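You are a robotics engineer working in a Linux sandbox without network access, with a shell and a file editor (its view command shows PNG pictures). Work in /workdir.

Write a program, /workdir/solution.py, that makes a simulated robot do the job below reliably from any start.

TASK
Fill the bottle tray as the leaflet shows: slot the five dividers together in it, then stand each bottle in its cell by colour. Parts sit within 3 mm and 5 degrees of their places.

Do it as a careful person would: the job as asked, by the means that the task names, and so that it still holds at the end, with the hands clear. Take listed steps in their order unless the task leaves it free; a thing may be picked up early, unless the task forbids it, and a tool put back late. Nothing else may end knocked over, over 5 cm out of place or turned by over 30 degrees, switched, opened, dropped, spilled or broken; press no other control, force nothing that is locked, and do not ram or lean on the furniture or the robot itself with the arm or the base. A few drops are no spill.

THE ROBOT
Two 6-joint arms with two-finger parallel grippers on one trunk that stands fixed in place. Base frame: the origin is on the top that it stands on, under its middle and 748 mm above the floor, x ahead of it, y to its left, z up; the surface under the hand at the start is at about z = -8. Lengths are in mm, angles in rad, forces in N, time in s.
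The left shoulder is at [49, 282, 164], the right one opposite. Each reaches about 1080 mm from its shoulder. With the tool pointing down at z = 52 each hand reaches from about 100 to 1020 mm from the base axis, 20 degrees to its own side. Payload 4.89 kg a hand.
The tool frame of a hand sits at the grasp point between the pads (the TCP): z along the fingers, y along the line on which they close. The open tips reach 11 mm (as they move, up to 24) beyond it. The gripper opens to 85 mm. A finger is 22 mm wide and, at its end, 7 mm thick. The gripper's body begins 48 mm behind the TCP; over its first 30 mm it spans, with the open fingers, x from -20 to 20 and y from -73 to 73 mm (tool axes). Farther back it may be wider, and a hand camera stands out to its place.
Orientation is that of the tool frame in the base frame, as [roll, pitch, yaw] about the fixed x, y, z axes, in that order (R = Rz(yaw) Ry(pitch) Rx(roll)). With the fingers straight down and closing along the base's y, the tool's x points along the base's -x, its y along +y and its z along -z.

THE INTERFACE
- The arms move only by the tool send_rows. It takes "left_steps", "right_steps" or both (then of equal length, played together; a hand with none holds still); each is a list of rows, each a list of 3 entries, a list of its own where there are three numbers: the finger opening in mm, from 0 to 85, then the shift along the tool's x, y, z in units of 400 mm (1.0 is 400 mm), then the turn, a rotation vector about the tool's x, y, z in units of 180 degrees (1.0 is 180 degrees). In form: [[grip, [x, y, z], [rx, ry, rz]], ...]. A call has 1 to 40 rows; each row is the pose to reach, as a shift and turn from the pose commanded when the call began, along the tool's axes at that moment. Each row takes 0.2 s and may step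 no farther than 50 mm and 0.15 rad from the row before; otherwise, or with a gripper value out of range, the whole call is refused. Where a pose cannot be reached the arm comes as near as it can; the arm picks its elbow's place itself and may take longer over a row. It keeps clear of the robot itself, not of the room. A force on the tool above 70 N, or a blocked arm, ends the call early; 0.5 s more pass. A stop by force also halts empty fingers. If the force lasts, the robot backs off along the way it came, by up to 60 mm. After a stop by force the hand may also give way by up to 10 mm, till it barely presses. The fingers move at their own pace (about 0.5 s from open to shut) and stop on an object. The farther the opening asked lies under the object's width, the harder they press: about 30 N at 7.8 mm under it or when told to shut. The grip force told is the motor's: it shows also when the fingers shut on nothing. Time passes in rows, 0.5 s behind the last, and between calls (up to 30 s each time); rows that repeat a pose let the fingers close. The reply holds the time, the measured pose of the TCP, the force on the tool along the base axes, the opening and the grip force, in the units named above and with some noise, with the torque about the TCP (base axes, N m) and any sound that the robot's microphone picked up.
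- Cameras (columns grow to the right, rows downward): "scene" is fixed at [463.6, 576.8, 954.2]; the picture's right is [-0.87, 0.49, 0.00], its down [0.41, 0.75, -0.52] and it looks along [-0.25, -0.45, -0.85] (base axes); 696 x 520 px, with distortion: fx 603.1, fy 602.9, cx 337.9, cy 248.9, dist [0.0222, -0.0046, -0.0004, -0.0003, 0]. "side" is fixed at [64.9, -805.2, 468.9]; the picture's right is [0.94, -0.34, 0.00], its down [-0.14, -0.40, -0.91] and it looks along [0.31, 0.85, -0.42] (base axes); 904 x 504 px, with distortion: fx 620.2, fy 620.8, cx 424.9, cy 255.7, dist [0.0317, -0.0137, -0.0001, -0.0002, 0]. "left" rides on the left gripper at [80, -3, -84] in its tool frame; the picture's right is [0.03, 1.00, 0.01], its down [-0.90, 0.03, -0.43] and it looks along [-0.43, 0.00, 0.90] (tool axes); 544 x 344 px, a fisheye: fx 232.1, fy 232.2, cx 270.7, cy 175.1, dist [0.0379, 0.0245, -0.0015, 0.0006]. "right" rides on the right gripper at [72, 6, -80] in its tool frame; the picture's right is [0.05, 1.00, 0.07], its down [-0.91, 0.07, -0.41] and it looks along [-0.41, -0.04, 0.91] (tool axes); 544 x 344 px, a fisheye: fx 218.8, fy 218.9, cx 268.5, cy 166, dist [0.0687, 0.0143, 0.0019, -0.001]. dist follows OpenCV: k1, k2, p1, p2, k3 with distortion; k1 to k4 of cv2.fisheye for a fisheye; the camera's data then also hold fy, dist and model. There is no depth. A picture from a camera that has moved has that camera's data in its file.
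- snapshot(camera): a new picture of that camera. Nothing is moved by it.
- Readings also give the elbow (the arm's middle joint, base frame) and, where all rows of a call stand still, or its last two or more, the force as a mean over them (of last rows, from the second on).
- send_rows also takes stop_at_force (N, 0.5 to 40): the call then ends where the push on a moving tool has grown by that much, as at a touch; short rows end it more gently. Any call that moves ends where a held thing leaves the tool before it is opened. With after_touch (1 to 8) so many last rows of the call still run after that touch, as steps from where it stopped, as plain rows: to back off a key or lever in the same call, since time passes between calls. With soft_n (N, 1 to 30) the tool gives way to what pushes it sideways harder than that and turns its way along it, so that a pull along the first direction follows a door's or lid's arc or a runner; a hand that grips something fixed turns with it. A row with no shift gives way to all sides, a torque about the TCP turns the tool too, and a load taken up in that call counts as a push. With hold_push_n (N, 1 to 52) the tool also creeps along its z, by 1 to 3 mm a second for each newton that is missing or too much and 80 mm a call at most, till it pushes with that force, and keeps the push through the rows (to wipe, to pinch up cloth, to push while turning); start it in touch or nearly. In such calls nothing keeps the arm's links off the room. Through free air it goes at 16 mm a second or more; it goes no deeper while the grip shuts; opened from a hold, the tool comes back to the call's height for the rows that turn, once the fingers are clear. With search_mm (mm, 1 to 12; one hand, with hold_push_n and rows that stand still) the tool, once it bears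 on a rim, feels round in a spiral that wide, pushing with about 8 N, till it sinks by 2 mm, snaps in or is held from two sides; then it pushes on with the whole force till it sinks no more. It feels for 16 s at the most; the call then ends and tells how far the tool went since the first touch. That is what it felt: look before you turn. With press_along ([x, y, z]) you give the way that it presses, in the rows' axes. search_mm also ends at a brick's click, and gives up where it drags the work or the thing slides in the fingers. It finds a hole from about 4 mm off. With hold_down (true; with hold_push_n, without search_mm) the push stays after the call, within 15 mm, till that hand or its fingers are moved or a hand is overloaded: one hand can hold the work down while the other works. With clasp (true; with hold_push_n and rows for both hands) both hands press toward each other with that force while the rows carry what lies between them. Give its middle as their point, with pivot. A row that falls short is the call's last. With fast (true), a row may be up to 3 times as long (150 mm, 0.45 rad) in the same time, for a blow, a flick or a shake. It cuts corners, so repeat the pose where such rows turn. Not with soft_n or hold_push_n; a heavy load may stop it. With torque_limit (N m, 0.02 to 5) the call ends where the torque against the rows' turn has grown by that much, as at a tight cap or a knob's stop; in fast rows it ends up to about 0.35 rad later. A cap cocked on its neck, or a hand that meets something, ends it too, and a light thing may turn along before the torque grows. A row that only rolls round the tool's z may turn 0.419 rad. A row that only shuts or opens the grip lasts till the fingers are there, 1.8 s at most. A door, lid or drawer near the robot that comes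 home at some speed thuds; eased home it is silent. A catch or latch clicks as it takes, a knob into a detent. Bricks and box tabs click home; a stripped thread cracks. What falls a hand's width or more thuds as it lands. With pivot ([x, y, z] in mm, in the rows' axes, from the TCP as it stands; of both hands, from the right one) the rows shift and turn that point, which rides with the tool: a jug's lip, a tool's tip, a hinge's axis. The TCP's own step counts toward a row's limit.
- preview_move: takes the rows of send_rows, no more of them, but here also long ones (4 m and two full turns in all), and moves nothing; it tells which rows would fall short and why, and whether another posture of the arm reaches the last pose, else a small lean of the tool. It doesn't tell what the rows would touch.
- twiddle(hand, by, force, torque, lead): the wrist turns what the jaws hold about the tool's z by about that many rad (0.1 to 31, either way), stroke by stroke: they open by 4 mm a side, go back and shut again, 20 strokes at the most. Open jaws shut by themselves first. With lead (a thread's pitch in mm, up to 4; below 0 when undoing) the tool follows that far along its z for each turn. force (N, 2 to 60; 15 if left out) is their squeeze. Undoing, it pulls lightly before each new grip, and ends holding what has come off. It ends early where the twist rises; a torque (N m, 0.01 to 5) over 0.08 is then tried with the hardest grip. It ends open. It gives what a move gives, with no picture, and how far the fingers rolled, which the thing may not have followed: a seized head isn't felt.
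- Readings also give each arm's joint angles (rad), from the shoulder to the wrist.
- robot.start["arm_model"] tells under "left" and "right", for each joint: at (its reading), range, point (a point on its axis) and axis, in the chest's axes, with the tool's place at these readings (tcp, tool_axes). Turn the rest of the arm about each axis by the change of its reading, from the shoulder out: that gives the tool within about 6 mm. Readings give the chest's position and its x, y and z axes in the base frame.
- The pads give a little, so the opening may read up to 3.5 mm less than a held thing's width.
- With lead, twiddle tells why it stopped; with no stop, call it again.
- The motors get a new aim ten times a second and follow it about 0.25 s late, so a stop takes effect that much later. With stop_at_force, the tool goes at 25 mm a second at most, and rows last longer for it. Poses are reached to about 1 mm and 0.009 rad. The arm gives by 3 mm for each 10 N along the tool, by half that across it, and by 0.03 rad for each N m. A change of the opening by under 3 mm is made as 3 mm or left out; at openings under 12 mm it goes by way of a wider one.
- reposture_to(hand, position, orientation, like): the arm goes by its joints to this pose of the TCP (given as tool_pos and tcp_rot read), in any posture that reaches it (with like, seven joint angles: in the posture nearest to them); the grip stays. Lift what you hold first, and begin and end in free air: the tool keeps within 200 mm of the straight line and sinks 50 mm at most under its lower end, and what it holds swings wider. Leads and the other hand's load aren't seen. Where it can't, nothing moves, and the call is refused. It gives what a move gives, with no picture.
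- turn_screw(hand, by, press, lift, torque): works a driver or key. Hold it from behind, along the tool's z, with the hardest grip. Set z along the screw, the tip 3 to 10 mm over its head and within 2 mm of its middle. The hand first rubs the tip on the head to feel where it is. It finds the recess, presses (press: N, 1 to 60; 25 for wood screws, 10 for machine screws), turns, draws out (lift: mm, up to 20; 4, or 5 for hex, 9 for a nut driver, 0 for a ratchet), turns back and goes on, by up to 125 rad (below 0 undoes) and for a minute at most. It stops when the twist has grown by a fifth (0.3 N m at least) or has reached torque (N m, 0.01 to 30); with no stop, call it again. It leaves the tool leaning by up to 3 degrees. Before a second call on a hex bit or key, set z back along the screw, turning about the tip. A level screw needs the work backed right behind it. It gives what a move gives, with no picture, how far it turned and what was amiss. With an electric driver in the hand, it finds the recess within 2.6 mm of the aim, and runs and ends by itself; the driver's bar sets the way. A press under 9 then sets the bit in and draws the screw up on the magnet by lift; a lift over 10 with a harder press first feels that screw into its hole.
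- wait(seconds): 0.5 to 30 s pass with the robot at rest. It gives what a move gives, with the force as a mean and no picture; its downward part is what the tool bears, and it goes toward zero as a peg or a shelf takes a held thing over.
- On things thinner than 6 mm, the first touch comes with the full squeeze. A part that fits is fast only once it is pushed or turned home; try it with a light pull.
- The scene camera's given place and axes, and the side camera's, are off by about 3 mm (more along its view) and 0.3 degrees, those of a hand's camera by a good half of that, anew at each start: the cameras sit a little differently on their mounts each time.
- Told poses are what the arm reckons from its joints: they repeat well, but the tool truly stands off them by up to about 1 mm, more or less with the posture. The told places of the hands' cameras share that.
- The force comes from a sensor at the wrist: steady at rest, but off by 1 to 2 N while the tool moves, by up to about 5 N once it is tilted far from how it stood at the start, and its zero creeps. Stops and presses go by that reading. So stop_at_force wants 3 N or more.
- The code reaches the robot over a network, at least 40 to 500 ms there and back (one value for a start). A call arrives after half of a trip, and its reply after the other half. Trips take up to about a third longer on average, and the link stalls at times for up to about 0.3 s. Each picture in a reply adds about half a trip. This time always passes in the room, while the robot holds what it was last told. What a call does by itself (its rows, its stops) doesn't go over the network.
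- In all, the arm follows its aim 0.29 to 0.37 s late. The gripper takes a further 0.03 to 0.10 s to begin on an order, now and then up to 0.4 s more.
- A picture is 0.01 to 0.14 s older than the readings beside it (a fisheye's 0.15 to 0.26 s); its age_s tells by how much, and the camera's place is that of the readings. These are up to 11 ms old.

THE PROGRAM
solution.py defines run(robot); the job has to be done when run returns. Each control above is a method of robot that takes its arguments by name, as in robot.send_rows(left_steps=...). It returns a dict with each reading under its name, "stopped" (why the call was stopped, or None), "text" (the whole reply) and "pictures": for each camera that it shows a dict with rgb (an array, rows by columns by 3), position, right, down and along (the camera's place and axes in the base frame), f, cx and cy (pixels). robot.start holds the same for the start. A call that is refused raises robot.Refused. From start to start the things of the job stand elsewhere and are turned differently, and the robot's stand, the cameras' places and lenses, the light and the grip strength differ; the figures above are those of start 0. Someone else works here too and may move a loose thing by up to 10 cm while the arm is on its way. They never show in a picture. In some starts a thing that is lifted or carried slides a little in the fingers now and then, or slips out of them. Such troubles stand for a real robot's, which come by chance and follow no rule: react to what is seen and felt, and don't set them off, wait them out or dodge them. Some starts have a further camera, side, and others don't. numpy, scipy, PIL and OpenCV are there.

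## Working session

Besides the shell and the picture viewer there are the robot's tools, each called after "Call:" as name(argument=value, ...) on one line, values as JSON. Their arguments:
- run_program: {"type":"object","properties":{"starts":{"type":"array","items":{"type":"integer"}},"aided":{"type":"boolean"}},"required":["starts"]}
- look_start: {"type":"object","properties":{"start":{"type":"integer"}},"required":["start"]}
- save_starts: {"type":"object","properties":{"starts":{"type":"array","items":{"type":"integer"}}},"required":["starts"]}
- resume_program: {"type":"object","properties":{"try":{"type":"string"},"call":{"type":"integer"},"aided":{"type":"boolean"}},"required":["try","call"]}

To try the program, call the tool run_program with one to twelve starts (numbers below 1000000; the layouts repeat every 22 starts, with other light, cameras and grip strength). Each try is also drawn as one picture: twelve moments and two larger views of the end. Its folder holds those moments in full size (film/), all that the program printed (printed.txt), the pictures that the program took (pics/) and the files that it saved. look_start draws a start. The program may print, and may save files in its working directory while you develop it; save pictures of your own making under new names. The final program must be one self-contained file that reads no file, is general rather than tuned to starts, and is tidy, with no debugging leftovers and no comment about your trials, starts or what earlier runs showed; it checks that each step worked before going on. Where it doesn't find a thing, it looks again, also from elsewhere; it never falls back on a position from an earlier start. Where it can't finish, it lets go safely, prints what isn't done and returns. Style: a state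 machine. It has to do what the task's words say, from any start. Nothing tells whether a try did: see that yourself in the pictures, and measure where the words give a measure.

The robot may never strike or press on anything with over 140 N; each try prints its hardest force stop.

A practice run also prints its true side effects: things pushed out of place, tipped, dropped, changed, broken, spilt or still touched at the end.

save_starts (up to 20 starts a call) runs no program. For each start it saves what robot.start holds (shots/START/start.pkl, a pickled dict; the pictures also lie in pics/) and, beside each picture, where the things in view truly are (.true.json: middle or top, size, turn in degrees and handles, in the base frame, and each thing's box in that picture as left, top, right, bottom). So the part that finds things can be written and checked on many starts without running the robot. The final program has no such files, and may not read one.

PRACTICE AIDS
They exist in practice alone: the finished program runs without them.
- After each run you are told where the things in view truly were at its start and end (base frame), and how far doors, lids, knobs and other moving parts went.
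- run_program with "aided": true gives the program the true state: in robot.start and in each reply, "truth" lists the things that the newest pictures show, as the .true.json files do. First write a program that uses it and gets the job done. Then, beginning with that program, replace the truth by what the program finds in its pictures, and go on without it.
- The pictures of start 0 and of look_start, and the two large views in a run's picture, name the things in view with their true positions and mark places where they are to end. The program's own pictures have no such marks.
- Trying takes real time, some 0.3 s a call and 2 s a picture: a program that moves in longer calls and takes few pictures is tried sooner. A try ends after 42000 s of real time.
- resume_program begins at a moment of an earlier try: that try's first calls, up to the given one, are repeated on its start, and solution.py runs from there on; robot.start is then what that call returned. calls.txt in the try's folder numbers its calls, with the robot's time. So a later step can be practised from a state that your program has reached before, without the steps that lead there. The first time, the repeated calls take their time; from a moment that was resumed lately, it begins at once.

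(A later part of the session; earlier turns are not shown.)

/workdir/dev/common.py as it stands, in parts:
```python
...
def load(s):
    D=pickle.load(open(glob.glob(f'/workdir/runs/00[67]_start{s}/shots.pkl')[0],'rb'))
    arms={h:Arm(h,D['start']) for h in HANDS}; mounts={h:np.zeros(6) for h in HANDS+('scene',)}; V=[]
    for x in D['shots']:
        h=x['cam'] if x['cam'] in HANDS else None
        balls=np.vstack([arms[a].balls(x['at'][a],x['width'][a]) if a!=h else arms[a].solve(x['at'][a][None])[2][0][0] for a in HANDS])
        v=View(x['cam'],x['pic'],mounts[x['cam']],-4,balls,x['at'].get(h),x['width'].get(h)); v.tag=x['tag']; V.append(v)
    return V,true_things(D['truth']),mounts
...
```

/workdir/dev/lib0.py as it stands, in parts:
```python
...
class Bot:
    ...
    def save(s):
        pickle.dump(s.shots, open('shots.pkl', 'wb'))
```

```bash
cd /workdir/dev; cat parts/70_hands.py parts/75_grips.py parts/80_job.py
```

```text
# ---------------------------------------------------------------------------- both hands

SAFE_HEIGHT = 365.0
ARM_CLEARANCE = 35.0
HAND_CAMERA = np.array([78.0, 0.0, -82.0])


class Setback(Exception):
    """A step did not go as planned."""


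class NoWay(Setback):
    """A hand cannot get to where it should."""


def other_hand(hand):
    return HANDS[hand == "left"]


def viewpoint(point, bearing, slant, distance):
    """A tool pose whose camera looks at the point from that bearing, slant from the upright, and distance."""
    eye = apply(pose(point, Z * bearing), distance * np.array([np.sin(slant), 0, np.cos(slant)]))
    return tool_down(eye, bearing, 0.35 - slant) @ pose(-HAND_CAMERA)


class Hands(Driver):
    """Moves the arms about among the things and each other, and takes the pictures."""

    def __init__(self, robot, bench):
        super().__init__(robot)
        self.bench = bench
        self.arms = {hand: Arm(hand, robot.start) for hand in HANDS}
        self.load = dict.fromkeys(HANDS)

    def nearest_first(self, point):
        return sorted(HANDS, key=lambda hand: np.linalg.norm(point - self.arms[hand].base))

    def balls(self, hand, at=None):
        """The arm with its load, as it stands or at that pose."""
        at = self.at(hand) if at is None else at
        load = [carried(at, self.load[hand].balls())] if self.load[hand] else []
        return np.vstack([self.arms[hand].balls(at, self.width(hand))] + load)

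    def view(self, camera):
        balls = [self.arms[hand].solve(self.at(hand)[None])[2][0][0] if hand == camera
                 else self.arms[hand].balls(self.at(hand), self.width(hand)) for hand in HANDS]
        gripper = (self.at(camera), self.width(camera)) if camera in HANDS else ()
        return View(camera, self.picture(camera), self.bench.mounts[camera], self.bench.table, np.vstack(balls), *gripper)

    def fixed_views(self):
        return [self.view(camera) for camera in self.bench.mounts if camera not in HANDS]

    def space(self, hand, alone=False, opening=None, without=None):
        """The hand's free space as it is, or empty at that opening; alone, the other arm is taken to give way."""
        robot_balls = self.balls(other_hand(hand))[:4 if alone else None]
        things = [thing for thing in self.bench.things() if thing is not without]
        load = self.load[hand].balls() if self.load[hand] and opening is None else None
        opening = max(self.opening[hand], self.width(hand)) if opening is None else opening
        return Space(self.arms[hand], self.at(hand), opening, self.bench.table, things, robot_balls, load)

    def move(self, hand, way, **options):
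        stop = self.follow(hand, way, **options)
        if stop:
            raise Setback(stop)

    def go(self, hand, goal, then=()):
        """Takes the hand to the goal; first the other arm makes room for this way and for the poses to come."""
        way = self.space(hand, alone=True).route(self.aim[hand], goal)
        if way is not None:
            ahead = np.vstack([self.balls(hand, at) for at in [goal, *then]])
            self.make_room(other_hand(hand), ahead, np.vstack([self.balls(hand, at) for at in way[::3]]))
            way = self.space(hand).route(self.aim[hand], goal)
        if way is None or gap_to_balls(ahead, self.balls(other_hand(hand))) < 4:
            raise NoWay("there is no free way")
        self.move(hand, way)

    def make_room(self, hand, ahead, passed):
        """Parks the hand with its arm as clear as it gets of the balls where the other arm will be, or will pass."""
        def clearance(at):
            own = self.balls(hand, at)[4:]
            return sum(weight * min(gap_to_balls(own, balls), ARM_CLEARANCE) for weight, balls in ((0.75, ahead), (0.25, passed)))

        now = clearance(self.at(hand))
        if now == ARM_CLEARANCE:
            return
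        arm, space = self.arms[hand], self.space(hand)
        spots = [tool_down((*(arm.base[:2] + radius * np.array([np.cos(heading), arm.side * np.sin(heading)])), height), np.pi)
                 for height in (420, 560) for heading in (0.55, 0.8, 0.3, 1.1, 0.0, -0.4, -0.8) for radius in (355, 280, 480)]
        scores = [clearance(at) if room > 3 else now for at, room in zip(spots, space.room(spots))]
        for k in np.argsort(np.negative(scores), kind="stable")[:8]:
            way = space.route(self.aim[hand], spots[k]) if scores[k] > now else None
            if way is not None:
                self.move(hand, way)
                return

    def look_round(self, hand, point, distance, count, turn=0.0):
        """Views of a point from up to so many sides, as steep and as near to that distance as the hand can get."""
        bearings = np.linspace(-np.pi, np.pi, 12, endpoint=False) + turn
        rings = np.array([[viewpoint(point, bearing, slant, distance + farther) for bearing in bearings]
                          for farther in (0, 90) for slant in (0.42, 0.75)])
        space = self.space(hand, alone=True)
        free = np.array([space.room(ring) > 3 for ring in rings]) & (rings[..., 2, 3] > self.bench.table + 145)
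        stations = rings[free.argmax(0), np.arange(len(bearings))][free.any(0)]
        if not len(stations):
            return []
        stations = stations[np.argsort(self.arms[hand].solve(stations)[0][:, 5])]
        views = []
        for k in np.unique(((np.arange(count) + 0.5) / count * len(stations)).astype(int)):
            try:
                self.go(hand, stations[k])
            except NoWay:
                continue
            views.append(self.view(hand))
        return views

    def watch(self, hand, part, poses):
        """Brings the hand's camera to where it sees the part's face while the other hand is at these poses."""
        busy = np.vstack([self.balls(other_hand(hand), at) for at in poses])
        screen = self.arms[other_hand(hand)].balls(poses[0], 20.0)
        stations = np.array([self.aim[hand]] + [
            viewpoint(part.middle, bearing, slant, distance) for distance in (270, 350) for slant in (0.75, 0.95)
            for bearing in yaw_of(part.at) + np.linspace(0, 2 * np.pi, 12, endpoint=False)])
        eyes = stations[:, :3, :3] @ HAND_CAMERA + stations[:, :3, 3]
        rays = unit(eyes - part.middle)
        facing = np.hypot(*rays[:, :2].T) if part.kind == "bottle" else np.abs(rays @ part.at[:3, 1])
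        off_axis = angle_between(-rays, stations[:, :3, 2] - 0.36 * stations[:, :3, 0])
        costs = np.linalg.norm(eyes - part.middle, axis=1) / 100 - 6 * facing + 1.5 * (np.arange(len(eyes)) > 0)
        costs += np.linalg.norm(eyes - self.arms[hand].base, axis=1) / 400
        space = self.space(hand)
        good = (space.room(stations) > 3) & (facing > 0.3) & (off_axis < 0.45)
        good &= (gap_to_balls(chain(eyes, part.middle + 90 * rays, 20, 8), screen) > 0) & (stations[:, 2, 3] > self.bench.table + 145)
        for k in [k for k in np.argsort(costs) if good[k] and gap_to_balls(self.balls(hand, stations[k]), busy) > 15][:4]:
            way = space.route(self.aim[hand], stations[k]) if k else []
            if way is not None:
                self.move(hand, way)
                return True
        return False


# ---------------------------------------------------------------------------- choosing a grip

PAD = 13.0
LOOK_HEIGHT = 55.0
LIFT = {"long": 85.0, "short": 85.0, "bottle": 25.0}
ARRIVAL = {"long": 85.0, "short": 90.0, "bottle": 128.0}
ENTRY = {"long": 62.0, "short": 66.0, "bottle": 80.0}


class Grip:
    """The tool's pose in a part's frame, the width between the pads, and the openings to take and leave it with."""

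    def __init__(self, point, lean, width, openings):
        self.point, self.width, self.openings = np.array(point, float), width, openings
        self.tool = tool_down(point, 0.0, lean) @ pose(-Z * PAD)
        self.cost = 20 * abs(lean)


def grips_from_above(kind):
    """Grips that leave the part's lower end free, the handiest first."""
    top = SIZES[kind][2]
    for lean in (0, 0.3, -0.3, 0.55, -0.55, 0.8, -0.8):
        if kind == "bottle":
            yield Grip((0, 0, top - 8), lean, 2 * CAP_RADIUS, (48.0, 34.0))
        else:
            yield Grip((20, 0, top - 12) if kind == "short" else (0, 0, top - 8), lean, SIZES[kind][1], (16.0, 14.0))


def spins(kind):
    """The turns about its upright that leave a part as it is."""
    count = 16 if kind == "bottle" else 2
    return np.array([pose(turn=Z * 2 * np.pi * k / count) for k in range(count)])


def backed(at, by):
    """The pose drawn back upward in the plane of the pads."""
    return pose(by * unit(Z - at[:3, 1] * at[2, 1])) @ at


class Move:
    """One hand's plan to take a part and put it down at a goal, which may be a place in the tray."""

    def __init__(self, hand, part, place, grip, spin, end_spin, cost):
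        self.hand, self.part, self.place, self.grip = hand, part, place, grip
        self.spin, self.end_spin, self.cost = spin, end_spin, cost
        self.tries, self.watched, self.entry = 0, False, ENTRY[part.kind]

    @property
    def pick(self):
        return self.part.at @ self.spin @ self.grip.tool

    @property
    def engaged(self):
        """Whether the part has to stay in its slot: a short divider that is drawn out lifts the long one."""
        return self.entry < ENTRY[self.part.kind]


def plan_move(hands, part, place, shunned):
    """The handiest move that brings the part to the place, or None."""
    best = None
    for grip, (rank, hand) in itertools.product(grips_from_above(part.kind), enumerate(hands.nearest_first(part.middle))):
        base_cost = grip.cost + 14 * rank + 10 * shunned.count((hand, part))
        if shunned.count((hand, part)) > 2 or best and best.cost < base_cost + 3:
            continue
        picks, puts = (at @ spins(part.kind) @ grip.tool for at in (part.at, hands.bench.goal(place)))
        costs, rolls = [], []
        for poses, opening, rise in zip((picks, puts), grip.openings, (LIFT[part.kind] + 30, ARRIVAL[part.kind])):
            space = hands.space(hand, True, opening, part)
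            room = np.min([space.room([backed(at, by) for at in poses]) for by in (0, rise / 2, rise)], axis=0)
            costs.append(np.where(room > -2, 0.6 * np.maximum(10 - room, 0) + 30 * (room < 0.5), np.inf))
            rolls.append(hands.arms[hand].solve(poses)[0][:, 5])
        total = base_cost + np.add.outer(*costs) + 0.4 * np.abs(np.subtract.outer(*rolls)) + 0.2 * np.add.outer(*np.abs(rolls))
        first, last = np.unravel_index(total.argmin(), total.shape)
        if total.min() < (best.cost if best else np.inf):
            best = Move(hand, part, place, grip, spins(part.kind)[first], spins(part.kind)[last], total.min())
    return best


# ---------------------------------------------------------------------------- the job

TOUCH = 6.0
PUSH = {"long": 6.0, "short": 10.0, "bottle": 6.0}
HELD_DOUBT = {"bottle": (1.5, 0.4, 3, 0.004, 0.03, 0), "short": (2, 0.5, 4, 0.005, 0.04, 0.005),
              "long": (2, 0.5, 4, 0.005, 0.03, 0.005)}
NUDGES = [(0, 0), (0, 0), (1.5, 0), (-1.5, 0), (0, 1.5), (0, -1.5), (3, 0), (-3, 0), (0, 3), (0, -3)]
SLIPS = [pose((x, 0, z), Y * pitch) for x in (0, 9, -9, 18, -18) for z in (0, -7) for pitch in (0, 0.1, -0.1)]
PRESS = 14.0
MIDDLE_STATIONS = [(330, 50, 1.57), (490, 150, 3.14), (320, 240, 3.14), (440, 215, 2.2)]
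SIDE_STATIONS = [(330, 740, -1.57), (200, 890, -1.57), (390, 940, -2.4), (280, 1090, -1.57), (330, 1120, 3.14)]


class Job:
    """The state machine: each state is a method that returns the next state, or None at the end."""

    def __init__(self, robot):
        self.bench = Bench(robot.start["pictures"])
        self.hands = Hands(robot, self.bench)
        self.scene = robot.start["pictures"]["scene"]
        self.area = self.focus = self.move = None
        self.shunned = []
        self.searches = self.setbacks = 0

    def run(self):
        state = self.survey
        while state:
            state = self.step(state)

    def step(self, state):
        try:
            return state()
        except (Setback, self.hands.robot.Refused) as setback:
            print(f"{state.__name__}: {setback}")
            self.setbacks += 1
            return self.recover if self.setbacks < 8 else self.finish

    # ---- finding the things

    def survey(self):
        """Looks over the bench from high up, first where the scene camera points, till the tray is found."""
        bench, hands = self.bench, self.hands
        for hand in HANDS:
            hands.move(hand, [raised(hands.at(hand), max(SAFE_HEIGHT - hands.at(hand)[2, 3], 0))])
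        eye, along = np.array(self.scene["position"]), np.array(self.scene["along"])
        aim = eye[1] - eye[2] * along[1] / along[2]
        for middle in sorted((0, 1100, -1100), key=lambda y: abs(y - aim)):
            self.area = np.array([(-60, middle - 640), (760, middle + 640)])
            views = []
            for hand, side in zip(HANDS, (1, -1)):
                for x, y, yaw in MIDDLE_STATIONS if middle == 0 else SIDE_STATIONS if middle * side > 0 else []:
                    hands.go(hand, tool_down((x, side * y, SAFE_HEIGHT), side * yaw))
                    views.append(hands.view(hand))
            views += hands.fixed_views()
            if bench.track_tray(views, self.area):
                bench.calibrate(views)
                bench.read_leaflet(views, self.area)
                bench.update(views, self.area)
                self.focus, self.overview = bench.tray.middle, views
                return self.calibrate
        return self.finish

    def calibrate(self):
        """Looks at the tray from close by, to learn how the cameras sit."""
        views = self.overview
        for hand in reversed(HANDS):
            views = views + self.hands.look_round(hand, self.bench.tray.top, 225, 3)
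        self.bench.calibrate(views)
        return self.choose

    def search(self):
        """Looks for what is missing: first round the spot of the last trouble, then ever farther off."""
        bench, hands = self.bench, self.hands
        self.searches += 1
        if self.searches > 3:
            return self.finish
        views = []
        for hand in hands.nearest_first(self.focus)[:self.searches]:
            views += hands.look_round(hand, self.focus, 200 + 75 * self.searches, 4, self.searches)
        views += hands.fixed_views()
        area = area_round(self.focus, 260) if self.searches == 1 else self.area
        bench.track_tray(views, area)
        bench.read_leaflet(views, self.area)
        bench.update(views, area)
        return self.choose

    def recover(self):
        hands, move = self.hands, self.move
        if move:
            self.focus = np.append(hands.at(move.hand)[:2, 3], self.bench.table + 40)
            if self.holding():
                return self.release if move.engaged else self.carry
            if not hands.load[move.hand]:
                self.shunned.append((move.hand, move.part))
            hands.load[move.hand] = self.move = None
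            hands.follow(move.hand, [raised(hands.aim[move.hand], 40)])
            hands.grip(move.hand, 85.0)
        return self.search

    # ---- one part after the other

    def holding(self):
        return bool(self.hands.load[self.move.hand]) and self.hands.width(self.move.hand) > 0.45 * self.move.grip.width

    def choose(self):
        """Picks the next place of the leaflet's first open step, and a part for it; those by the arms' bases go first."""
        bench, hands = self.bench, self.hands
        self.move = None
        if not bench.complete():
            return self.search
        self.searches = 0
        for step in (bench.places[:1], bench.places[1:5], bench.places[5:10], bench.places[10:]):
            pairs = [(part, place) for place in step for part in bench.loose if not place.part and part.name == place.wants.name]
            pairs.sort(key=lambda pair: min(np.linalg.norm(pair[0].middle - arm.base) for arm in hands.arms.values()))
            for part, place in pairs:
                self.move = plan_move(hands, part, place, self.shunned)
                if self.move:
                    return self.approach
            if pairs and pairs[0][0].kind != "bottle":
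                break
        return self.finish

    def approach(self):
        """Goes to above the part and looks whether it is still there."""
        bench, hands, move = self.bench, self.hands, self.move
        self.focus = move.part.middle
        try:
            hands.go(move.hand, backed(move.pick, LOOK_HEIGHT), then=[move.pick])
        except NoWay:
            self.shunned.append((move.hand, move.part))
            return self.choose
        bench.update([hands.view(move.hand)], area_round(self.focus, 150))
        if not bench.complete() or move.part not in bench.loose or np.linalg.norm(move.part.middle - self.focus) > 6:
            return self.choose
        return self.grasp

    def grasp(self):
        hands, move = self.hands, self.move
        hand = move.hand
        hands.opening[hand] = move.grip.openings[0]
        hands.move(hand, [backed(move.pick, 32)] * 2)
        hands.settle(hand, backed(move.pick, 32))
        hands.move(hand, [move.pick], row=4.0, stop_at_force=TOUCH)
        if abs(hands.grip(hand, 0.0) - move.grip.width) > 2.5:
            hands.grip(hand, move.grip.openings[0])
            raise Setback("the fingers did not shut on the part as they should")
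        self.bench.loose.remove(move.part)
        hands.load[hand] = Thing(move.part.kind, inverse(move.grip.tool))
        hands.move(hand, [raised(move.pick, LIFT[move.part.kind])], row=15.0)
        return self.carry

    def seat(self):
        """The tool's pose with the part at its goal."""
        move = self.move
        nudge = pose((*NUDGES[move.tries], 0))
        return self.bench.goal(move.place) @ move.end_spin @ nudge @ inverse(self.hands.load[move.hand].at)

    def height(self):
        """How far the held part is above its seat."""
        return self.hands.at(self.move.hand)[2, 3] - self.seat()[2, 3]

    def carry(self):
        hands, move, seat = self.hands, self.move, self.seat()
        arrival, entry = raised(seat, ARRIVAL[move.part.kind]), raised(seat, ENTRY[move.part.kind])
        hands.go(move.hand, arrival, then=[seat])
        move.part.at = entry @ hands.load[move.hand].at
        move.watched = hands.watch(other_hand(move.hand), move.part, [entry, arrival, seat])
        return self.align

    def measure(self):
        """Looks where the tray is and how the part sits in the fingers."""
        bench, hands, move = self.bench, self.hands, self.move
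        hand, part = move.hand, move.part
        views = [hands.view(hand)] + ([hands.view(other_hand(hand))] if move.watched else hands.fixed_views())
        if not self.holding():
            raise Setback("the part has slipped out")
        part.at = hands.at(hand) @ hands.load[hand].at
        if not bench.track_tray(views, area_round(bench.tray.middle, 260), [part]):
            raise Setback("the tray is not to be seen")
        bench.match_views(views, [part])
        pivot, fits = pose(move.grip.point), []
        for slip in SLIPS:
            guess = Thing(part.kind, part.at @ pivot @ slip @ inverse(pivot), part.colour)
            fits.append(Fit(guess, views, bench.things(), HELD_DOUBT[part.kind], move.grip.point, reach=12))
            if fits[0].support > 0.65 and fits[0].end_support > 0.55:
                break
        best = max(fits, key=lambda fit: 2 * fit.support + fit.end_support + 0.3 * (fit is fits[0]))
        if best.holds(0.5):
            part.at = best.thing.at
            hands.load[hand].at = inverse(hands.at(hand)) @ part.at

    def align(self):
        """Brings the part right over its place, till a new look asks for next to no change."""
        hands, hand = self.hands, self.move.hand
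        for _ in range(4):
            self.measure()
            entry = raised(self.seat(), self.move.entry)
            miss = entry[:3, 3] - hands.at(hand)[:3, 3]
            if np.linalg.norm(miss[:2]) > 30:
                raise Setback("the tray has been moved")
            if np.linalg.norm(miss) < 4:
                break
            hands.move(hand, [raised(entry, max(-miss[2], 0)), entry], row=15.0)
        hands.settle(hand, entry)
        return self.insert

    def insert(self):
        """Lowers the part till it bears; where that is short of its seat, backs off to look and try again."""
        hands, move, kind = self.hands, self.move, self.move.part.kind
        hands.follow(move.hand, [raised(hands.aim[move.hand], -self.height() - 6)], row=3.0, stop_at_force=PUSH[kind])
        if not self.holding():
            raise Setback("the part has slipped out")
        if self.height() < 8:
            return self.release
        if move.tries + 1 == len(NUDGES):
            return self.finish
        move.tries += 1
        if kind == "short" and self.height() < SIZES["long"][2] - 5:
            move.entry = self.height() + 2
        hands.move(move.hand, [raised(hands.aim[move.hand], move.entry - self.height())], row=10.0)
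        return self.align

    def release(self):
        hands, move = self.hands, self.move
        hands.grip(move.hand, move.grip.openings[1])
        hands.load[move.hand] = None
        self.bench.fill(move.place, move.part)
        hands.move(move.hand, [raised(hands.aim[move.hand], 40)], row=20.0)
        return self.press if move.part.kind == "short" else self.check

    def press(self):
        """Presses a short divider home at its middle, with the shut fingers."""
        hands, move = self.hands, self.move
        hands.grip(move.hand, 0.0)
        at = hands.aim[move.hand]
        tip = apply(at, (-10 * np.clip(10 * at[2, 0], -1, 1), 3, FINGER_REACH))
        home = pose(move.part.top - tip) @ at
        hands.move(move.hand, [raised(home, tip[2] - move.part.top[2])])
        hands.follow(move.hand, [raised(home, -10)], row=3.0, stop_at_force=PRESS)
        hands.move(move.hand, [raised(home, 15)])
        return self.check

    def check(self):
        """Looks whether the part sits in its place."""
        bench, hands, move = self.bench, self.hands, self.move
        hands.move(move.hand, [raised(hands.aim[move.hand], 30)])
        hands.grip(move.hand, 85.0)
        views = [hands.view(move.hand)]
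        bench.track_tray(views, area_round(bench.tray.middle, 260))
        bench.refit(move.part, views)
        bench.fill(move.place, move.part)
        return self.choose

    def finish(self):
        for hand in HANDS:
            self.hands.follow(hand, [raised(self.hands.aim[hand], max(250 - self.hands.aim[hand][2, 3], 0))])
        undone = [place.wants.name for place in self.bench.places if not place.part]
        print("Not in place: " + ", ".join(undone) if undone else "The tray is filled.")


def run(robot):
    Job(robot).run()
```

```bash
cd /workdir/dev; cat debug.py build.sh common.py dry.py t6.py show.py ed.py; ls; ls /workdir /workdir/* | head -80
```

```text
# ======================= development wrapper (not part of the final program)
import pickle, time, traceback
np.set_printoptions(precision=1, suppress=True, linewidth=200)
TRUE_NAME = {'floor polish bottle': 'red bottle', 'lemon oil bottle': 'yellow bottle', 'pine wash bottle': 'green bottle', 'rinse aid bottle': 'blue bottle', 'silver dip bottle': 'white bottle'}
COLLECT = True
INJECT = [dict(long=1, short=1, bottle=0.8), dict(short=0.85, bottle=0.8), dict(long=1, short=0.85, bottle=0.7), dict(bottle=0.75, rows=(5, 20))]
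LOG = open('log.txt', 'w')
def log(*a): print(*a, file=LOG, flush=True)
def run(robot):
    if int(abs(robot.start['left_tool_pos'][0]) * 10) % 2: robot.start['pictures'].pop('side', None); log('no side camera')
    job = Job(robot); hands, bench = job.hands, job.bench; shots = []; cur = {'state': '', 'truth': [], 'fits': []}
    def picture(camera):
        rep = robot.snapshot(camera=camera); p = rep['pictures'][camera]; cur['truth'] = (cur['truth'] if cur.get('t') == hands.reading['time_s'] else []) + (rep.get('truth') or []); cur['t'] = hands.reading['time_s']
        q = dict(p); q['rgb'] = cv2.imencode('.png', p['rgb'])[1]
        shots.append(dict(cam=camera, tag=cur['state'], pic=q, at={h: hands.at(h) for h in HANDS}, width={h: hands.width(h) for h in HANDS}, truth=rep.get('truth'),
                          things=[(t.kind, t.at.copy(), t.colour) for t in bench.things()], table=bench.table, mounts={k: m.copy() for k, m in bench.mounts.items()},
                          placed=[bool(p.part) for p in bench.places], focus=job.focus, part=job.move and (job.move.part.kind, job.move.part.colour),
                          load={h: l and l.at.copy() for h, l in hands.load.items()}))
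        return p
    hands.picture = picture
    fit_init = Fit.__init__
    def logged(self, *a, **k):
        fit_init(self, *a, **k); cur['fits'].append(self)
    Fit.__init__ = logged
    follow = hands.follow
    def follow_logged(hand, way, **k):
        s = follow(hand, way, **k)
        snd = [l for l in hands.reading['text'].split('\n') if 'sound' in l.lower() or 'heard' in l.lower()]
        if s or snd: log('      stop', hand, hands.at(hand)[:3, 3], 'F', hands.force(hand), 'w', hands.width(hand), (s or '')[:40], snd, 'short %.1f' % (hands.at(hand)[2, 3] - way[-1][2, 3]))
        return s
    hands.follow = follow_logged
    rng = np.random.default_rng(int(abs(robot.start['right_tool_pos'][0] + robot.start['pictures']['left']['f']) * 100)); send = robot.send_rows; inj = {'load': None, 'left': None, 'n': 0}
    odds = INJECT[rng.integers(len(INJECT))] if INJECT else {}; log('inject', odds)
    class Proxy:
        def __getattr__(self, n): return getattr(robot, n)
        def send_rows(self, **k):
            m = job.move; key = m and m.hand + '_steps'
            if m and hands.load[m.hand] and key in k and cur['state'] in ('grasp', 'lift', 'carry'):
                if inj['load'] is not hands.load[m.hand]:
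                    inj['load'] = hands.load[m.hand]; inj['left'] = int(rng.integers(*odds.get('rows', (2, 14)))) if rng.random() < odds.get(m.part.kind, 0) and inj['n'] < odds.get('most', 99) and cur['state'] != 'carry' and m.part.tilt < 0.2 else None
                if inj['left'] is not None:
                    rows = k[key]; n = inj['left']; inj['left'] -= len(rows)
                    if n < len(rows):
                        inj['left'] = None; inj['n'] += 1; rows = rows[:n] + [[m.grip.width + 14] + r[1:] for r in (rows[n:] + rows[-1:] * 3)[:3]]
                        send(**{key: rows}); rep = send(**{key: [[0.0, [0, 0, 0], [0, 0, 0]]]}); rep['stopped'] = 'INJECTED: the held thing left the tool'; return rep
            return send(**k)
    hands.robot = Proxy()
    def collect():
        lost = [s for s in STOCK if bench.missing(*s)]
        for kind, colour in lost:
            name = Thing(kind, np.eye(4), colour).name
            c = [x for s in shots[-6:] for x in s['truth'] if TRUE_NAME.get(x['name'], x['name']) == name and all(np.linalg.norm(t.middle - x['centre']) > 8 for t in bench.things() if t.kind == kind) and all(np.linalg.norm(np.array(g) - x['centre']) > 8 for g in gone)]
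            STOCK[kind, colour] -= 1; job.searches = job.setbacks = 0
            if c:
                gone.append(c[0]['centre']); cur['state'] = 'close'; n0 = len(shots); p = np.array(c[0]['centre'])
                hands.look_round(hands.nearest_first(p)[0], p, 230, 5); log('LOST', n0, len(shots), c[0])
    gone = []
    def err(t):
        name = 'bottle tray' if t.kind == 'tray' else t.name
        c = [x for x in cur['truth'] if TRUE_NAME.get(x['name'], x['name']) == name]
        if not c: return ''
        x = min(c[::-1], key=lambda x: np.linalg.norm(t.middle - x['centre']))
        return 'err%s tilt %.1f/%s' % (t.middle - x['centre'], np.degrees(t.tilt), x.get('tilt'))
    state = job.survey
    try:
        while state:
            name = cur['state'] = state.__name__; cur['fits'] = []; cur['truth'] = []; t0 = time.time(); n0 = len(shots)
            state = job.step(state); m = job.move; out = ''
            own = [f for f in cur['fits'] if m and (f.thing is m.part or f.thing.at is m.part.at)]; tf = [f for f in cur['fits'] if f.thing.kind == 'tray']
            fs = lambda F: ' '.join('%.2f/%.2f/%d' % (f.support, f.end_support, f.count) for f in F[-2:])
            if name in ('survey', 'calibrate', 'search', 'inspect') and bench.tray: out = 'table %.1f tray %s %s missing %s leaflet %s %s' % (bench.table, err(bench.tray), fs(tf), [s for s in STOCK if bench.missing(*s)], bench.knows_cells(), [(p.name, p.middle, err(p)) for p in bench.loose if p.tilt > 0.15])
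            if name == 'choose' and m: out = '%s at %s by %s grip %.0f cost %.1f %s' % (m.part.name, m.part.middle, m.hand, m.grip.cost, m.cost, '' if m.place in bench.places else 'ASIDE')
            if name in ('approach', 'align') and own: out = '%s %s d%s' % (err(m.part), fs(own), own[-1].state[:6] * [1, 1, 1, 57, 57, 57])
            if name == 'align' and m: out += ' n%d %s' % (len(cur['fits']), 'W' if m.watched else '-')
            if name in ('align', 'check') and tf: out += ' | tray %s %s' % (err(bench.tray).split('tilt')[0], fs(tf))
            if name == 'check' and own: out += ' off %s %s true %s' % (own[-1].state[:2], fs(own), err(m.part))
            if COLLECT and name == 'search': collect()
            log('%5.0f %3d %-9s %4.1fs %s' % (hands.reading['time_s'], n0, name, time.time() - t0, out))
    except Exception:
        log(traceback.format_exc()); print(traceback.format_exc()[-600:])
    finally:
        Fit.__init__ = fit_init
        pickle.dump(dict(shots=shots, start={k: v for k, v in robot.start.items() if k != 'pictures'}), open('shots.pkl', 'wb'))
cd /workdir; if [ "$1" = final ]; then cat dev/parts/*.py > solution.py; else cat dev/parts/*.py dev/debug.py > solution.py; fi; python -c "import solution" && wc -l solution.py
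import sys,glob,pickle,time
sys.path.insert(0,'/workdir/dev')
from mont import mont
exec(compile(''.join(open(f).read() for f in sorted(glob.glob('/workdir/dev/parts/*.py'))),'/workdir/dev/all.py','exec'))
open('/workdir/dev/all.py','w').write(''.join(open(f).read() for f in sorted(glob.glob('/workdir/dev/parts/*.py'))))
np.set_printoptions(precision=2,suppress=True,linewidth=200)
NAMES={'floor':'red','lemon':'yellow','pine':'green','rinse':'blue','silver':'white'}
def true_things(truth):
    out=[]
    for t in truth:
        kind={'bottle tray':'tray','long divider':'long','short divider':'short'}.get(t['name'],'bottle' if t['name'].endswith(' bottle') and t['name'].split()[0] in NAMES else None)
        if kind: out.append(Thing(kind,pose(t['centre'][:2]+[t['foot_top_z'][0]],Z*np.radians(t['yaw'])),NAMES.get(t['name'].split()[0])))
    return out
def load(s):
    D=pickle.load(open(glob.glob(f'/workdir/runs/00[67]_start{s}/shots.pkl')[0],'rb'))
    arms={h:Arm(h,D['start']) for h in HANDS}; mounts={h:np.zeros(6) for h in HANDS+('scene',)}; V=[]
    for x in D['shots']:
        h=x['cam'] if x['cam'] in HANDS else None
        balls=np.vstack([arms[a].balls(x['at'][a],x['width'][a]) if a!=h else arms[a].solve(x['at'][a][None])[2][0][0] for a in HANDS])
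        v=View(x['cam'],x['pic'],mounts[x['cam']],-4,balls,x['at'].get(h),x['width'].get(h)); v.tag=x['tag']; V.append(v)
    return V,true_things(D['truth']),mounts
def draw(view,things,others=(),scale=2,crop=None,gain=140):
    im=cv2.resize(np.clip(view.rgb[...,::-1]*gain,0,255).astype(np.uint8),None,fx=scale,fy=scale,interpolation=cv2.INTER_CUBIC)
    for c in cv2.findContours(cv2.resize(view.gripper|(~view.usable).astype(np.uint8),None,fx=scale,fy=scale),cv2.RETR_LIST,cv2.CHAIN_APPROX_NONE)[0]: cv2.drawContours(im,[c],-1,(120,60,0),1)
    P=[]
    for t in things:
        p=Profiles(t,view,others,3.0)
        for px,st in zip(p.pixels,p.strength):
            q=(px+0.5)*scale-0.5; P.append(q); cv2.circle(im,tuple((q*16).round().astype(int)),12,(0,255,0) if st[4:9].max()>0.035 and 3<st.argmax()<9 else (255,0,255),-1,cv2.LINE_AA,4)
    if crop and P:
        c=np.mean([np.min(P,0),np.max(P,0)],0).astype(int); x0=max(0,c[0]-crop[0]//2); y0=max(0,c[1]-crop[1]//2); im=im[y0:y0+crop[1],x0:x0+crop[0]]
    return im[::-1,::-1].copy() if view.hand else im
STARTS=[1,2,3,4,5,6,7,9,10,11,16,18,21,41]
class Rec:
    def __init__(s,name):
        s.D=pickle.load(open(glob.glob(f'/workdir/runs/{name}/shots.pkl')[0],'rb')); s.shots=s.D['shots']; s.arms={h:Arm(h,s.D['start']) for h in HANDS}
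    def view(s,k,mounts=None):
        x=s.shots[k]; h=x['cam'] if x['cam'] in HANDS else None; p=dict(x['pic']); p['rgb']=cv2.imdecode(p['rgb'],1)
        balls=np.vstack([s.arms[a].balls(x['at'][a],x['width'][a]) if a!=h else s.arms[a].solve(x['at'][a][None])[2][0][0] for a in HANDS])
        v=View(x['cam'],p,(mounts or x['mounts'])[x['cam']],x['table'],balls,x['at'].get(h),x['width'].get(h)); v.tag=x['tag']; return v
    def things(s,k):
        x=s.shots[k]; T=[Thing(*t) for t in x['things']]
        return T+[Thing(x['part'][0],x['at'][h]@l,x['part'][1]) for h,l in x['load'].items() if l is not None]
    def truth(s,k): return [(t['name'],t['centre'],t['yaw'],t.get('tilt')) for t in s.shots[k]['truth'] or []]
from common import *
import tr
LEAF=pickle.load(open('leaf.pkl','rb'))
class Fake:
    class Refused(Exception): pass
    def __init__(s,st):
        s.start=tr.start(st); s.r={k:v for k,v in s.start.items() if k!='pictures'}; s.rows=0; s.width=None
    def send_rows(s,**k):
        for h in HANDS:
            if h+'_steps' in k:
                g,sh,tu=k[h+'_steps'][-1]; T=pose(s.r[h+'_tool_pos']); T[:3,:3]=Rotation.from_euler('xyz',s.r[h+'_tcp_rot']).as_matrix()
                T=T@pose(np.array(sh)*400,np.array(tu)*np.pi); s.r[h+'_tool_pos']=T[:3,3].tolist(); s.r[h+'_tcp_rot']=Rotation.from_matrix(T[:3,:3]).as_euler('xyz').tolist()
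                s.r[h+'_grip_width']=g if g>0 else s.width(); s.r['time_s']+=0.2*len(k[h+'_steps'])+0.7
        return dict(s.r,stopped=None,text='')
class Dry(Job):
    def __init__(s,st):
        f=Fake(st); super().__init__(f); f.width=lambda: s.move.grip.width; s.st=st
        s.hands.view=lambda c:None; s.bench.update=lambda *a:None; s.bench.calibrate=lambda *a:None; s.bench.track_tray=lambda *a:True; s.bench.read_leaflet=lambda *a:None
    def survey(s):
        b=s.bench; T=true_things(tr.truth(s.st)); tray=[t for t in T if t.kind=='tray'][0]; b.table=tray.at[2,3]; b.put_tray(tray.at); b.loose=[t for t in T if t is not tray]; b.place_rack()
        L=LEAF.get(s.st); b.leaflet=Thing('leaflet',L if L is not None else pose((565,tray.at[1,3],b.table+10),-Z*np.pi/2)@pose(turn=-X*LEAFLET_LEAN))
        b.places+=[Place('bottle',pose((x,y,TRAY_FLOOR)),c) for (y,x),c in zip(itertools.product(CELL_ROWS,CELL_COLUMNS),COLOURS*2)]
        b.complete=lambda:True
        for h,sd in zip(HANDS,(1,-1)):
            x,y,yaw=MIDDLE_STATIONS[-1]; s.hands.follow(h,[tool_down((x,sd*y,SAFE_HEIGHT),sd*yaw)])
        s.focus,s.overview=b.tray.middle,[]
        return s.calibrate
    def measure(s): return True
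    def check(s): s.hands.move(s.move.hand,[raised(s.hands.aim[s.move.hand],30)]); s.hands.grip(s.move.hand,85.); return s.choose
    def inspect(s): return s.finish
    def search(s): s.searches+=1; return s.choose if s.searches<4 else s.finish
def dry(st,verbose=True):
    j=Dry(st); state=j.survey; out=[]; t0=time.time(); worst=0
    while state:
        n=state.__name__; t1=time.time(); state=j.step(state); worst=max(worst,time.time()-t1); m=j.move
        if n=='carry' and m: out.append('%s%s%s%s'%(m.part.kind[0] if m.part.kind!='long' else 'G',m.hand[0].upper(),('%d'%m.grip.cost) if m.grip.cost else '','' if m.watched else '-'))
        if n=='recover': out.append('!!')
    print(st,' '.join(out),'t=%d cpu %.0f worst %.1f'%(j.hands.reading['time_s'],time.time()-t0,worst),flush=True); return j
if __name__=='__main__':
    for st in map(int,sys.argv[1:]) if sys.argv[1:] else list(range(19))+[41,20,21]: dry(st)
from dry import *
def from_rec(name,k):
    R=Rec(name); x=R.shots[k]; j=Dry(int(name.split('start')[1])%22 if int(name.split('start')[1])%22!=19 else 41); j.survey(); b=j.bench; T=R.things(k)
    b.table=x['table']; b.tray=T[0]; b.rack=[t for t in T if t.kind=='rack'][0]; b.leaflet=[t for t in T if t.kind=='leaflet'][0]; b.loose=[t for t in T if t.kind in RESTING_DOUBT]
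    for h in HANDS: j.hands.follow(h,[x['at'][h]])
    return j
if __name__=='__main__':
  j=from_rec('011_start27',21); part=[t for t in j.bench.loose if t.kind=='long'][0]; H=j.hands
  for g in grips_from_above('long'):
    for h in HANDS:
        o=[]
        for at,op,rise in ((part.at,16,115),(j.bench.goal(j.bench.places[0]),14,85)):
            sp=H.space(h,True,op,part); P=at@spins('long')@g.tool
            for p in P:
                G=sp.gaps(np.array([backed(p,by) for by in (0,rise/2,rise)])); i,k=np.unravel_index(G.argmin(),G.shape); o.append('%6.1f(%d,%d)'%(G.min(),i,k))
        print(g.cost,h,*o)
from common import *
R=Rec(sys.argv[1]); sc=float(sys.argv[2]); kinds=sys.argv[3].split(',')
ims=[]
for k in map(int,sys.argv[4:]):
    T=R.things(k); im=draw(R.view(k),[t for t in T if t.kind in kinds],T,sc); cv2.putText(im,'%d %s'%(k,R.shots[k]['tag']),(5,20),0,0.6,(255,255,255),1); ims.append(im)
mont(ims,max(1,int(1900/ims[0].shape[1])),1)
class Ed:
    def __init__(s,p): s.p='/workdir/dev/'+p; s.s=open(s.p).read()
    def r(s,a,b):
        assert s.s.count(a)==1,(s.p,s.s.count(a),a); s.s=s.s.replace(a,b); return s
    def cut(s,a,b,new):
        i=s.s.index(a); j=s.s.index(b,i+1) if b else len(s.s); s.s=s.s[:i]+new+s.s[j:]; return s
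    def w(s): open(s.p,'w').write(s.s)
all.py
build.sh
cam0.py
cases.pkl
collect.py
common.py
d1.txt
d2.txt
debug.py
dry.py
ed.py
hue.py
leaf.pkl
lib0.py
lost.py
m1.png
m2.png
mk_leaf.py
mont.py
parts
show.py
show2.py
t1.py
t2.py
t3.py
t4.py
t5.py
t6.py
t_col.py
t_dim.py
t_dim2.py
t_fall.py
t_find.py
t_ik.py
t_leaf.py
t_rack.py
t_show.py
t_tray.py
t_z.py
tr.py
/workdir/log.txt
/workdir/solution.py

/workdir:
dev
log.txt
pics
runs
shots
solution.py
start0

/workdir/dev:
all.py
build.sh
cam0.py
cases.pkl
collect.py
common.py
d1.txt
d2.txt
debug.py
dry.py
ed.py
hue.py
leaf.pkl
lib0.py
lost.py
m1.png
m2.png
mk_leaf.py
mont.py
parts
show.py
show2.py
t1.py
t2.py
t3.py
t4.py
t5.py
t6.py
t_col.py
t_dim.py
t_dim2.py
t_fall.py
t_find.py
t_ik.py
t_leaf.py
t_rack.py
t_show.py
t_tray.py
t_z.py
tr.py

/workdir/pics:

/workdir/runs:
003_start8
004_start0
005_start13
006_start1
006_start2
007_start10
007_start11
007_start16
007_start18
007_start21
007_start3
007_start4
007_start41
007_start5
007_start6
007_start7
007_start9
008_start1
008_start3
008_start5
009_start1
010_start0
010_start1
```

```bash
cd /workdir/dev; cat lost.py t_fall.py; python - <<'E'
import pickle
C=pickle.load(open('cases.pkl','rb'))
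for i,c in enumerate(C): print(i,c if not isinstance(c,dict) else c)
E
```

```text
from common import *
def cases(pat='012_*'):
    for f in sorted(glob.glob(f'/workdir/runs/{pat}/log.txt')):
        n=f.split('/')[-2]; old=[]
        for l in open(f):
            if l.startswith('LOST'):
                _,a,b,d=l.split(' ',3); a,b,d=int(a),int(b),eval(d); R=rec(n); T=R.things(a)
                c=[x for s in R.shots[a:b][::-1] for x in s['truth'] if x['name']==d['name'] and all(np.linalg.norm(t.middle-x['centre'])>8 for t in T if t.kind in RESTING_DOUBT)]
                if c: t=max(c,key=lambda x:min([np.linalg.norm(np.subtract(o,x['centre'])) for o in old]+[999])); old.append(t['centre']); yield n,a,b,t
RECS={}
def rec(n):
    if n not in RECS: RECS.clear(); RECS[n]=Rec(n)
    return RECS[n]
def crop(v,im,p,sc,h):
    q=v.project(np.array(p,float))*sc; q=np.array(im.shape[1::-1])-q if v.hand else q
    return cv2.getRectSubPix(im,(2*h,2*h),(float(q[0]),float(q[1])))
if __name__=='__main__':
    ims=[]
    for i,(n,a,b,t) in enumerate(cases()):
        print(i,n[9:],b-a,t['name'][:5],*map(int,t['centre']),t['tilt'],end=' | ')
        if 'divider' in t['name'] or t['centre'][2]>25:
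            v=rec(n).view((a+b)//2 if b>a else a-3); im=crop(v,draw(v,[],(),2),t['centre'],2,150); cv2.putText(im,str(i),(5,20),0,0.7,(0,255,255),2); ims.append(im)
    mont(ims,6,1)
from lost import *
import os
C=pickle.load(open('cases.pkl','rb')) if os.path.exists('cases.pkl') else list(cases()); pickle.dump(C,open('cases.pkl','wb'))
sel=eval(sys.argv[1]); ims=[]; prev={}
for i in sel:
    n,a,b,t=C[i]; R=rec(n); T=R.things(a); k=a-1
    while R.shots[k]['tag']=='search': k-=1
    ks=[j for j in range(k+1,b) if R.shots[j]['cam'] in HANDS]; c=np.array(t['centre'])
    ks=sorted(ks,key=lambda j:angle_between(c-R.shots[j]['pic']['position'],np.array(R.shots[j]['pic']['along'])))[:5]; V=[R.view(j) for j in ks]
    part=true_things([dict(t,foot_top_z=[0,0])])[0]; t0=time.time(); T+=prev.setdefault(n,[])
    F=find_fallen(part,V,area_round(c+[30,-20,0],170),R.shots[a]['table'],T)
    if F: prev[n].append(F[0].thing)
    print(i,part.name[:6],t['tilt'],'%.0fs'%(time.time()-t0),' | '.join('%.2f/%d e%.0f t%.0f'%(f.support,f.count,np.linalg.norm(f.thing.middle-c),np.degrees(f.thing.tilt)) for f in F[:4]),flush=True)
    if len(sys.argv)>2:
        for v in V[:4]: ims.append(crop(v,draw(v,[f.thing for f in F[:1]],T,2.5),c,2.5,220))
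if ims: mont(ims,4,1)
0 ('012_start44', 51, 56, {'name': 'floor polish bottle', 'centre': [113.0, -113.0, 17.0], 'size': [40.0, 40.0, 104.0], 'yaw': 69.0, 'tilt': 90, 'foot_top_z': [-4.0, 38.0]})
1 ('012_start44', 56, 61, {'name': 'pine wash bottle', 'centre': [227.0, -144.0, 17.0], 'size': [40.0, 40.0, 104.0], 'yaw': 31.0, 'tilt': 90, 'foot_top_z': [-9.0, 43.0]})
2 ('012_start45', 41, 46, {'name': 'long divider', 'centre': [271.0, 176.0, 19.0], 'size': [244.0, 4.0, 54.0], 'yaw': -46.0, 'tilt': 24, 'foot_top_z': [-6.0, 45.0]})
3 ('012_start45', 52, 57, {'name': 'short divider', 'centre': [227.0, 293.0, -4.0], 'size': [100.0, 4.0, 70.0], 'yaw': 146.0, 'tilt': 90, 'foot_top_z': [-6.0, -2.0]})
4 ('012_start45', 63, 68, {'name': 'short divider', 'centre': [278.0, 360.0, 55.0], 'size': [100.0, 4.0, 70.0], 'yaw': 146.0, 'tilt': 0, 'foot_top_z': [20.0, 90.0]})
5 ('012_start45', 74, 79, {'name': 'short divider', 'centre': [370.0, 393.0, 11.0], 'size': [100.0, 4.0, 70.0], 'yaw': 154.0, 'tilt': 90, 'foot_top_z': [-6.0, 28.0]})
6 ('012_start45', 85, 90, {'name': 'short divider', 'centre': [345.0, 513.0, 11.0], 'size': [100.0, 4.0, 70.0], 'yaw': 154.0, 'tilt': 117, 'foot_top_z': [-6.0, 29.0]})
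7 ('012_start45', 96, 101, {'name': 'pine wash bottle', 'centre': [153.0, -73.0, 14.0], 'size': [40.0, 40.0, 104.0], 'yaw': 45.0, 'tilt': 90, 'foot_top_z': [-14.0, 41.0]})
8 ('012_start45', 107, 112, {'name': 'pine wash bottle', 'centre': [323.0, -275.0, 14.0], 'size': [40.0, 40.0, 104.0], 'yaw': 17.0, 'tilt': 90, 'foot_top_z': [-14.0, 41.0]})
9 ('012_start45', 118, 123, {'name': 'lemon oil bottle', 'centre': [272.0, 102.0, 37.0], 'size': [40.0, 40.0, 104.0], 'yaw': -12.0, 'tilt': 63, 'foot_top_z': [-11.0, 86.0]})
10 ('012_start45', 141, 146, {'name': 'floor polish bottle', 'centre': [431.0, -176.0, 14.0], 'size': [40.0, 40.0, 104.0], 'yaw': -60.0, 'tilt': 90, 'foot_top_z': [-6.0, 34.0]})
11 ('012_start47', 43, 48, {'name': 'short divider', 'centre': [263.0, 230.0, 58.0], 'size': [100.0, 4.0, 70.0], 'yaw': -115.0, 'tilt': 46, 'foot_top_z': [7.0, 110.0]})
12 ('012_start47', 54, 59, {'name': 'short divider', 'centre': [280.0, 231.0, 40.0], 'size': [100.0, 4.0, 70.0], 'yaw': -136.0, 'tilt': 5, 'foot_top_z': [5.0, 76.0]})
13 ('012_start50', 22, 27, {'name': 'silver dip bottle', 'centre': [143.0, -315.0, 45.0], 'size': [40.0, 40.0, 104.0], 'yaw': 99.0, 'tilt': 1, 'foot_top_z': [-8.0, 97.0]})
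14 ('012_start50', 64, 69, {'name': 'pine wash bottle', 'centre': [305.0, 46.0, 83.0], 'size': [40.0, 40.0, 104.0], 'yaw': 145.0, 'tilt': 99, 'foot_top_z': [51.0, 114.0]})
15 ('012_start50', 101, 106, {'name': 'pine wash bottle', 'centre': [424.0, 55.0, 13.0], 'size': [40.0, 40.0, 104.0], 'yaw': -83.0, 'tilt': 90, 'foot_top_z': [-14.0, 39.0]})
16 ('012_start50', 113, 118, {'name': 'lemon oil bottle', 'centre': [400.0, 171.0, 13.0], 'size': [40.0, 40.0, 104.0], 'yaw': 117.0, 'tilt': 90, 'foot_top_z': [-16.0, 41.0]})
17 ('012_start50', 131, 136, {'name': 'rinse aid bottle', 'centre': [260.0, -247.0, 13.0], 'size': [40.0, 40.0, 104.0], 'yaw': 109.0, 'tilt': 90, 'foot_top_z': [-14.0, 40.0]})
18 ('012_start55', 27, 32, {'name': 'long divider', 'centre': [247.0, 86.0, 26.0], 'size': [244.0, 4.0, 54.0], 'yaw': 13.0, 'tilt': 7, 'foot_top_z': [-1.0, 53.0]})
19 ('012_start55', 50, 55, {'name': 'short divider', 'centre': [64.0, 144.0, 1.0], 'size': [100.0, 4.0, 70.0], 'yaw': 17.0, 'tilt': 90, 'foot_top_z': [-1.0, 3.0]})
20 ('012_start55', 61, 66, {'name': 'short divider', 'centre': [365.0, 125.0, 27.0], 'size': [100.0, 4.0, 70.0], 'yaw': -68.0, 'tilt': 96, 'foot_top_z': [-1.0, 56.0]})
21 ('012_start55', 72, 77, {'name': 'short divider', 'centre': [313.0, 147.0, 26.0], 'size': [100.0, 4.0, 70.0], 'yaw': -124.0, 'tilt': 78, 'foot_top_z': [2.0, 49.0]})
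22 ('012_start55', 83, 88, {'name': 'lemon oil bottle', 'centre': [151.0, -248.0, 19.0], 'size': [40.0, 40.0, 104.0], 'yaw': 99.0, 'tilt': 90, 'foot_top_z': [-6.0, 43.0]})
23 ('012_start55', 94, 99, {'name': 'lemon oil bottle', 'centre': [236.0, -302.0, 19.0], 'size': [40.0, 40.0, 104.0], 'yaw': -32.0, 'tilt': 90, 'foot_top_z': [-7.0, 44.0]})
24 ('012_start55', 105, 110, {'name': 'silver dip bottle', 'centre': [162.0, -15.0, 55.0], 'size': [40.0, 40.0, 104.0], 'yaw': 46.0, 'tilt': 0, 'foot_top_z': [3.0, 107.0]})
25 ('012_start55', 122, 127, {'name': 'rinse aid bottle', 'centre': [396.0, -268.0, 19.0], 'size': [40.0, 40.0, 104.0], 'yaw': -15.0, 'tilt': 90, 'foot_top_z': [-8.0, 45.0]})
26 ('012_start55', 145, 150, {'name': 'silver dip bottle', 'centre': [219.0, -210.0, 19.0], 'size': [40.0, 40.0, 104.0], 'yaw': 75.0, 'tilt': 90, 'foot_top_z': [-7.0, 45.0]})
27 ('012_start55', 162, 167, {'name': 'pine wash bottle', 'centre': [442.0, -42.0, 19.0], 'size': [40.0, 40.0, 104.0], 'yaw': -25.0, 'tilt': 90, 'foot_top_z': [-3.0, 40.0]})
28 ('012_start55', 179, 184, {'name': 'pine wash bottle', 'centre': [451.0, -137.0, 19.0], 'size': [40.0, 40.0, 104.0], 'yaw': -34.0, 'tilt': 90, 'foot_top_z': [-9.0, 46.0]})
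29 ('012_start55', 190, 195, {'name': 'floor polish bottle', 'centre': [438.0, -29.0, 19.0], 'size': [40.0, 40.0, 104.0], 'yaw': -30.0, 'tilt': 90, 'foot_top_z': [-8.0, 45.0]})
30 ('012_start59', 29, 34, {'name': 'short divider', 'centre': [316.0, 137.0, 84.0], 'size': [100.0, 4.0, 70.0], 'yaw': 167.0, 'tilt': 13, 'foot_top_z': [50.0, 119.0]})
31 ('012_start61', 27, 32, {'name': 'short divider', 'centre': [410.0, 122.0, 2.0], 'size': [100.0, 4.0, 70.0], 'yaw': -89.0, 'tilt': 90, 'foot_top_z': [0.0, 4.0]})
32 ('012_start61', 56, 61, {'name': 'short divider', 'centre': [378.0, 105.0, 37.0], 'size': [100.0, 4.0, 70.0], 'yaw': -121.0, 'tilt': 107, 'foot_top_z': [4.0, 70.0]})
33 ('012_start61', 67, 72, {'name': 'short divider', 'centre': [359.0, 261.0, 28.0], 'size': [100.0, 4.0, 70.0], 'yaw': 67.0, 'tilt': 90, 'foot_top_z': [26.0, 30.0]})
34 ('012_start61', 84, 89, {'name': 'rinse aid bottle', 'centre': [296.0, -339.0, 20.0], 'size': [40.0, 40.0, 104.0], 'yaw': 2.0, 'tilt': 90, 'foot_top_z': [-2.0, 41.0]})
35 ('012_start61', 95, 100, {'name': 'silver dip bottle', 'centre': [338.0, -229.0, 20.0], 'size': [40.0, 40.0, 104.0], 'yaw': -83.0, 'tilt': 90, 'foot_top_z': [-7.0, 47.0]})
36 ('012_start61', 106, 111, {'name': 'lemon oil bottle', 'centre': [221.0, 6.0, 20.0], 'size': [40.0, 40.0, 104.0], 'yaw': 41.0, 'tilt': 90, 'foot_top_z': [-1.0, 40.0]})
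37 ('012_start61', 111, 116, {'name': 'pine wash bottle', 'centre': [270.0, -203.0, 20.0], 'size': [40.0, 40.0, 104.0], 'yaw': 65.0, 'tilt': 90, 'foot_top_z': [-5.0, 44.0]})
38 ('012_start61', 122, 127, {'name': 'rinse aid bottle', 'centre': [336.0, 1.0, 78.0], 'size': [40.0, 40.0, 104.0], 'yaw': 95.0, 'tilt': 65, 'foot_top_z': [31.0, 125.0]})
39 ('012_start61', 133, 138, {'name': 'floor polish bottle', 'centre': [467.0, -168.0, 20.0], 'size': [40.0, 40.0, 104.0], 'yaw': 102.0, 'tilt': 90, 'foot_top_z': [-1.0, 40.0]})
40 ('012_start61', 162, 167, {'name': 'pine wash bottle', 'centre': [344.0, 53.0, 56.0], 'size': [40.0, 40.0, 104.0], 'yaw': -147.0, 'tilt': 0, 'foot_top_z': [4.0, 108.0]})
41 ('012_start61', 173, 178, {'name': 'lemon oil bottle', 'centre': [649.0, -216.0, 19.0], 'size': [40.0, 40.0, 104.0], 'yaw': -106.0, 'tilt': 90, 'foot_top_z': [-8.0, 47.0]})
42 ('012_start64', 57, 62, {'name': 'silver dip bottle', 'centre': [289.0, -183.0, 11.0], 'size': [40.0, 40.0, 104.0], 'yaw': -59.0, 'tilt': 90, 'foot_top_z': [-17.0, 38.0]})
43 ('012_start64', 80, 85, {'name': 'silver dip bottle', 'centre': [236.0, 3.0, 11.0], 'size': [40.0, 40.0, 104.0], 'yaw': -12.0, 'tilt': 90, 'foot_top_z': [-15.0, 37.0]})
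```

```bash
cd /workdir/dev; python lost.py >/dev/null; python -c "
from PIL import Image; im=Image.open('m1.png'); print(im.size); im.resize((im.width*3//4,im.height*3//4)).save('m2.png')"
```

```text
(1800, 1200)
```

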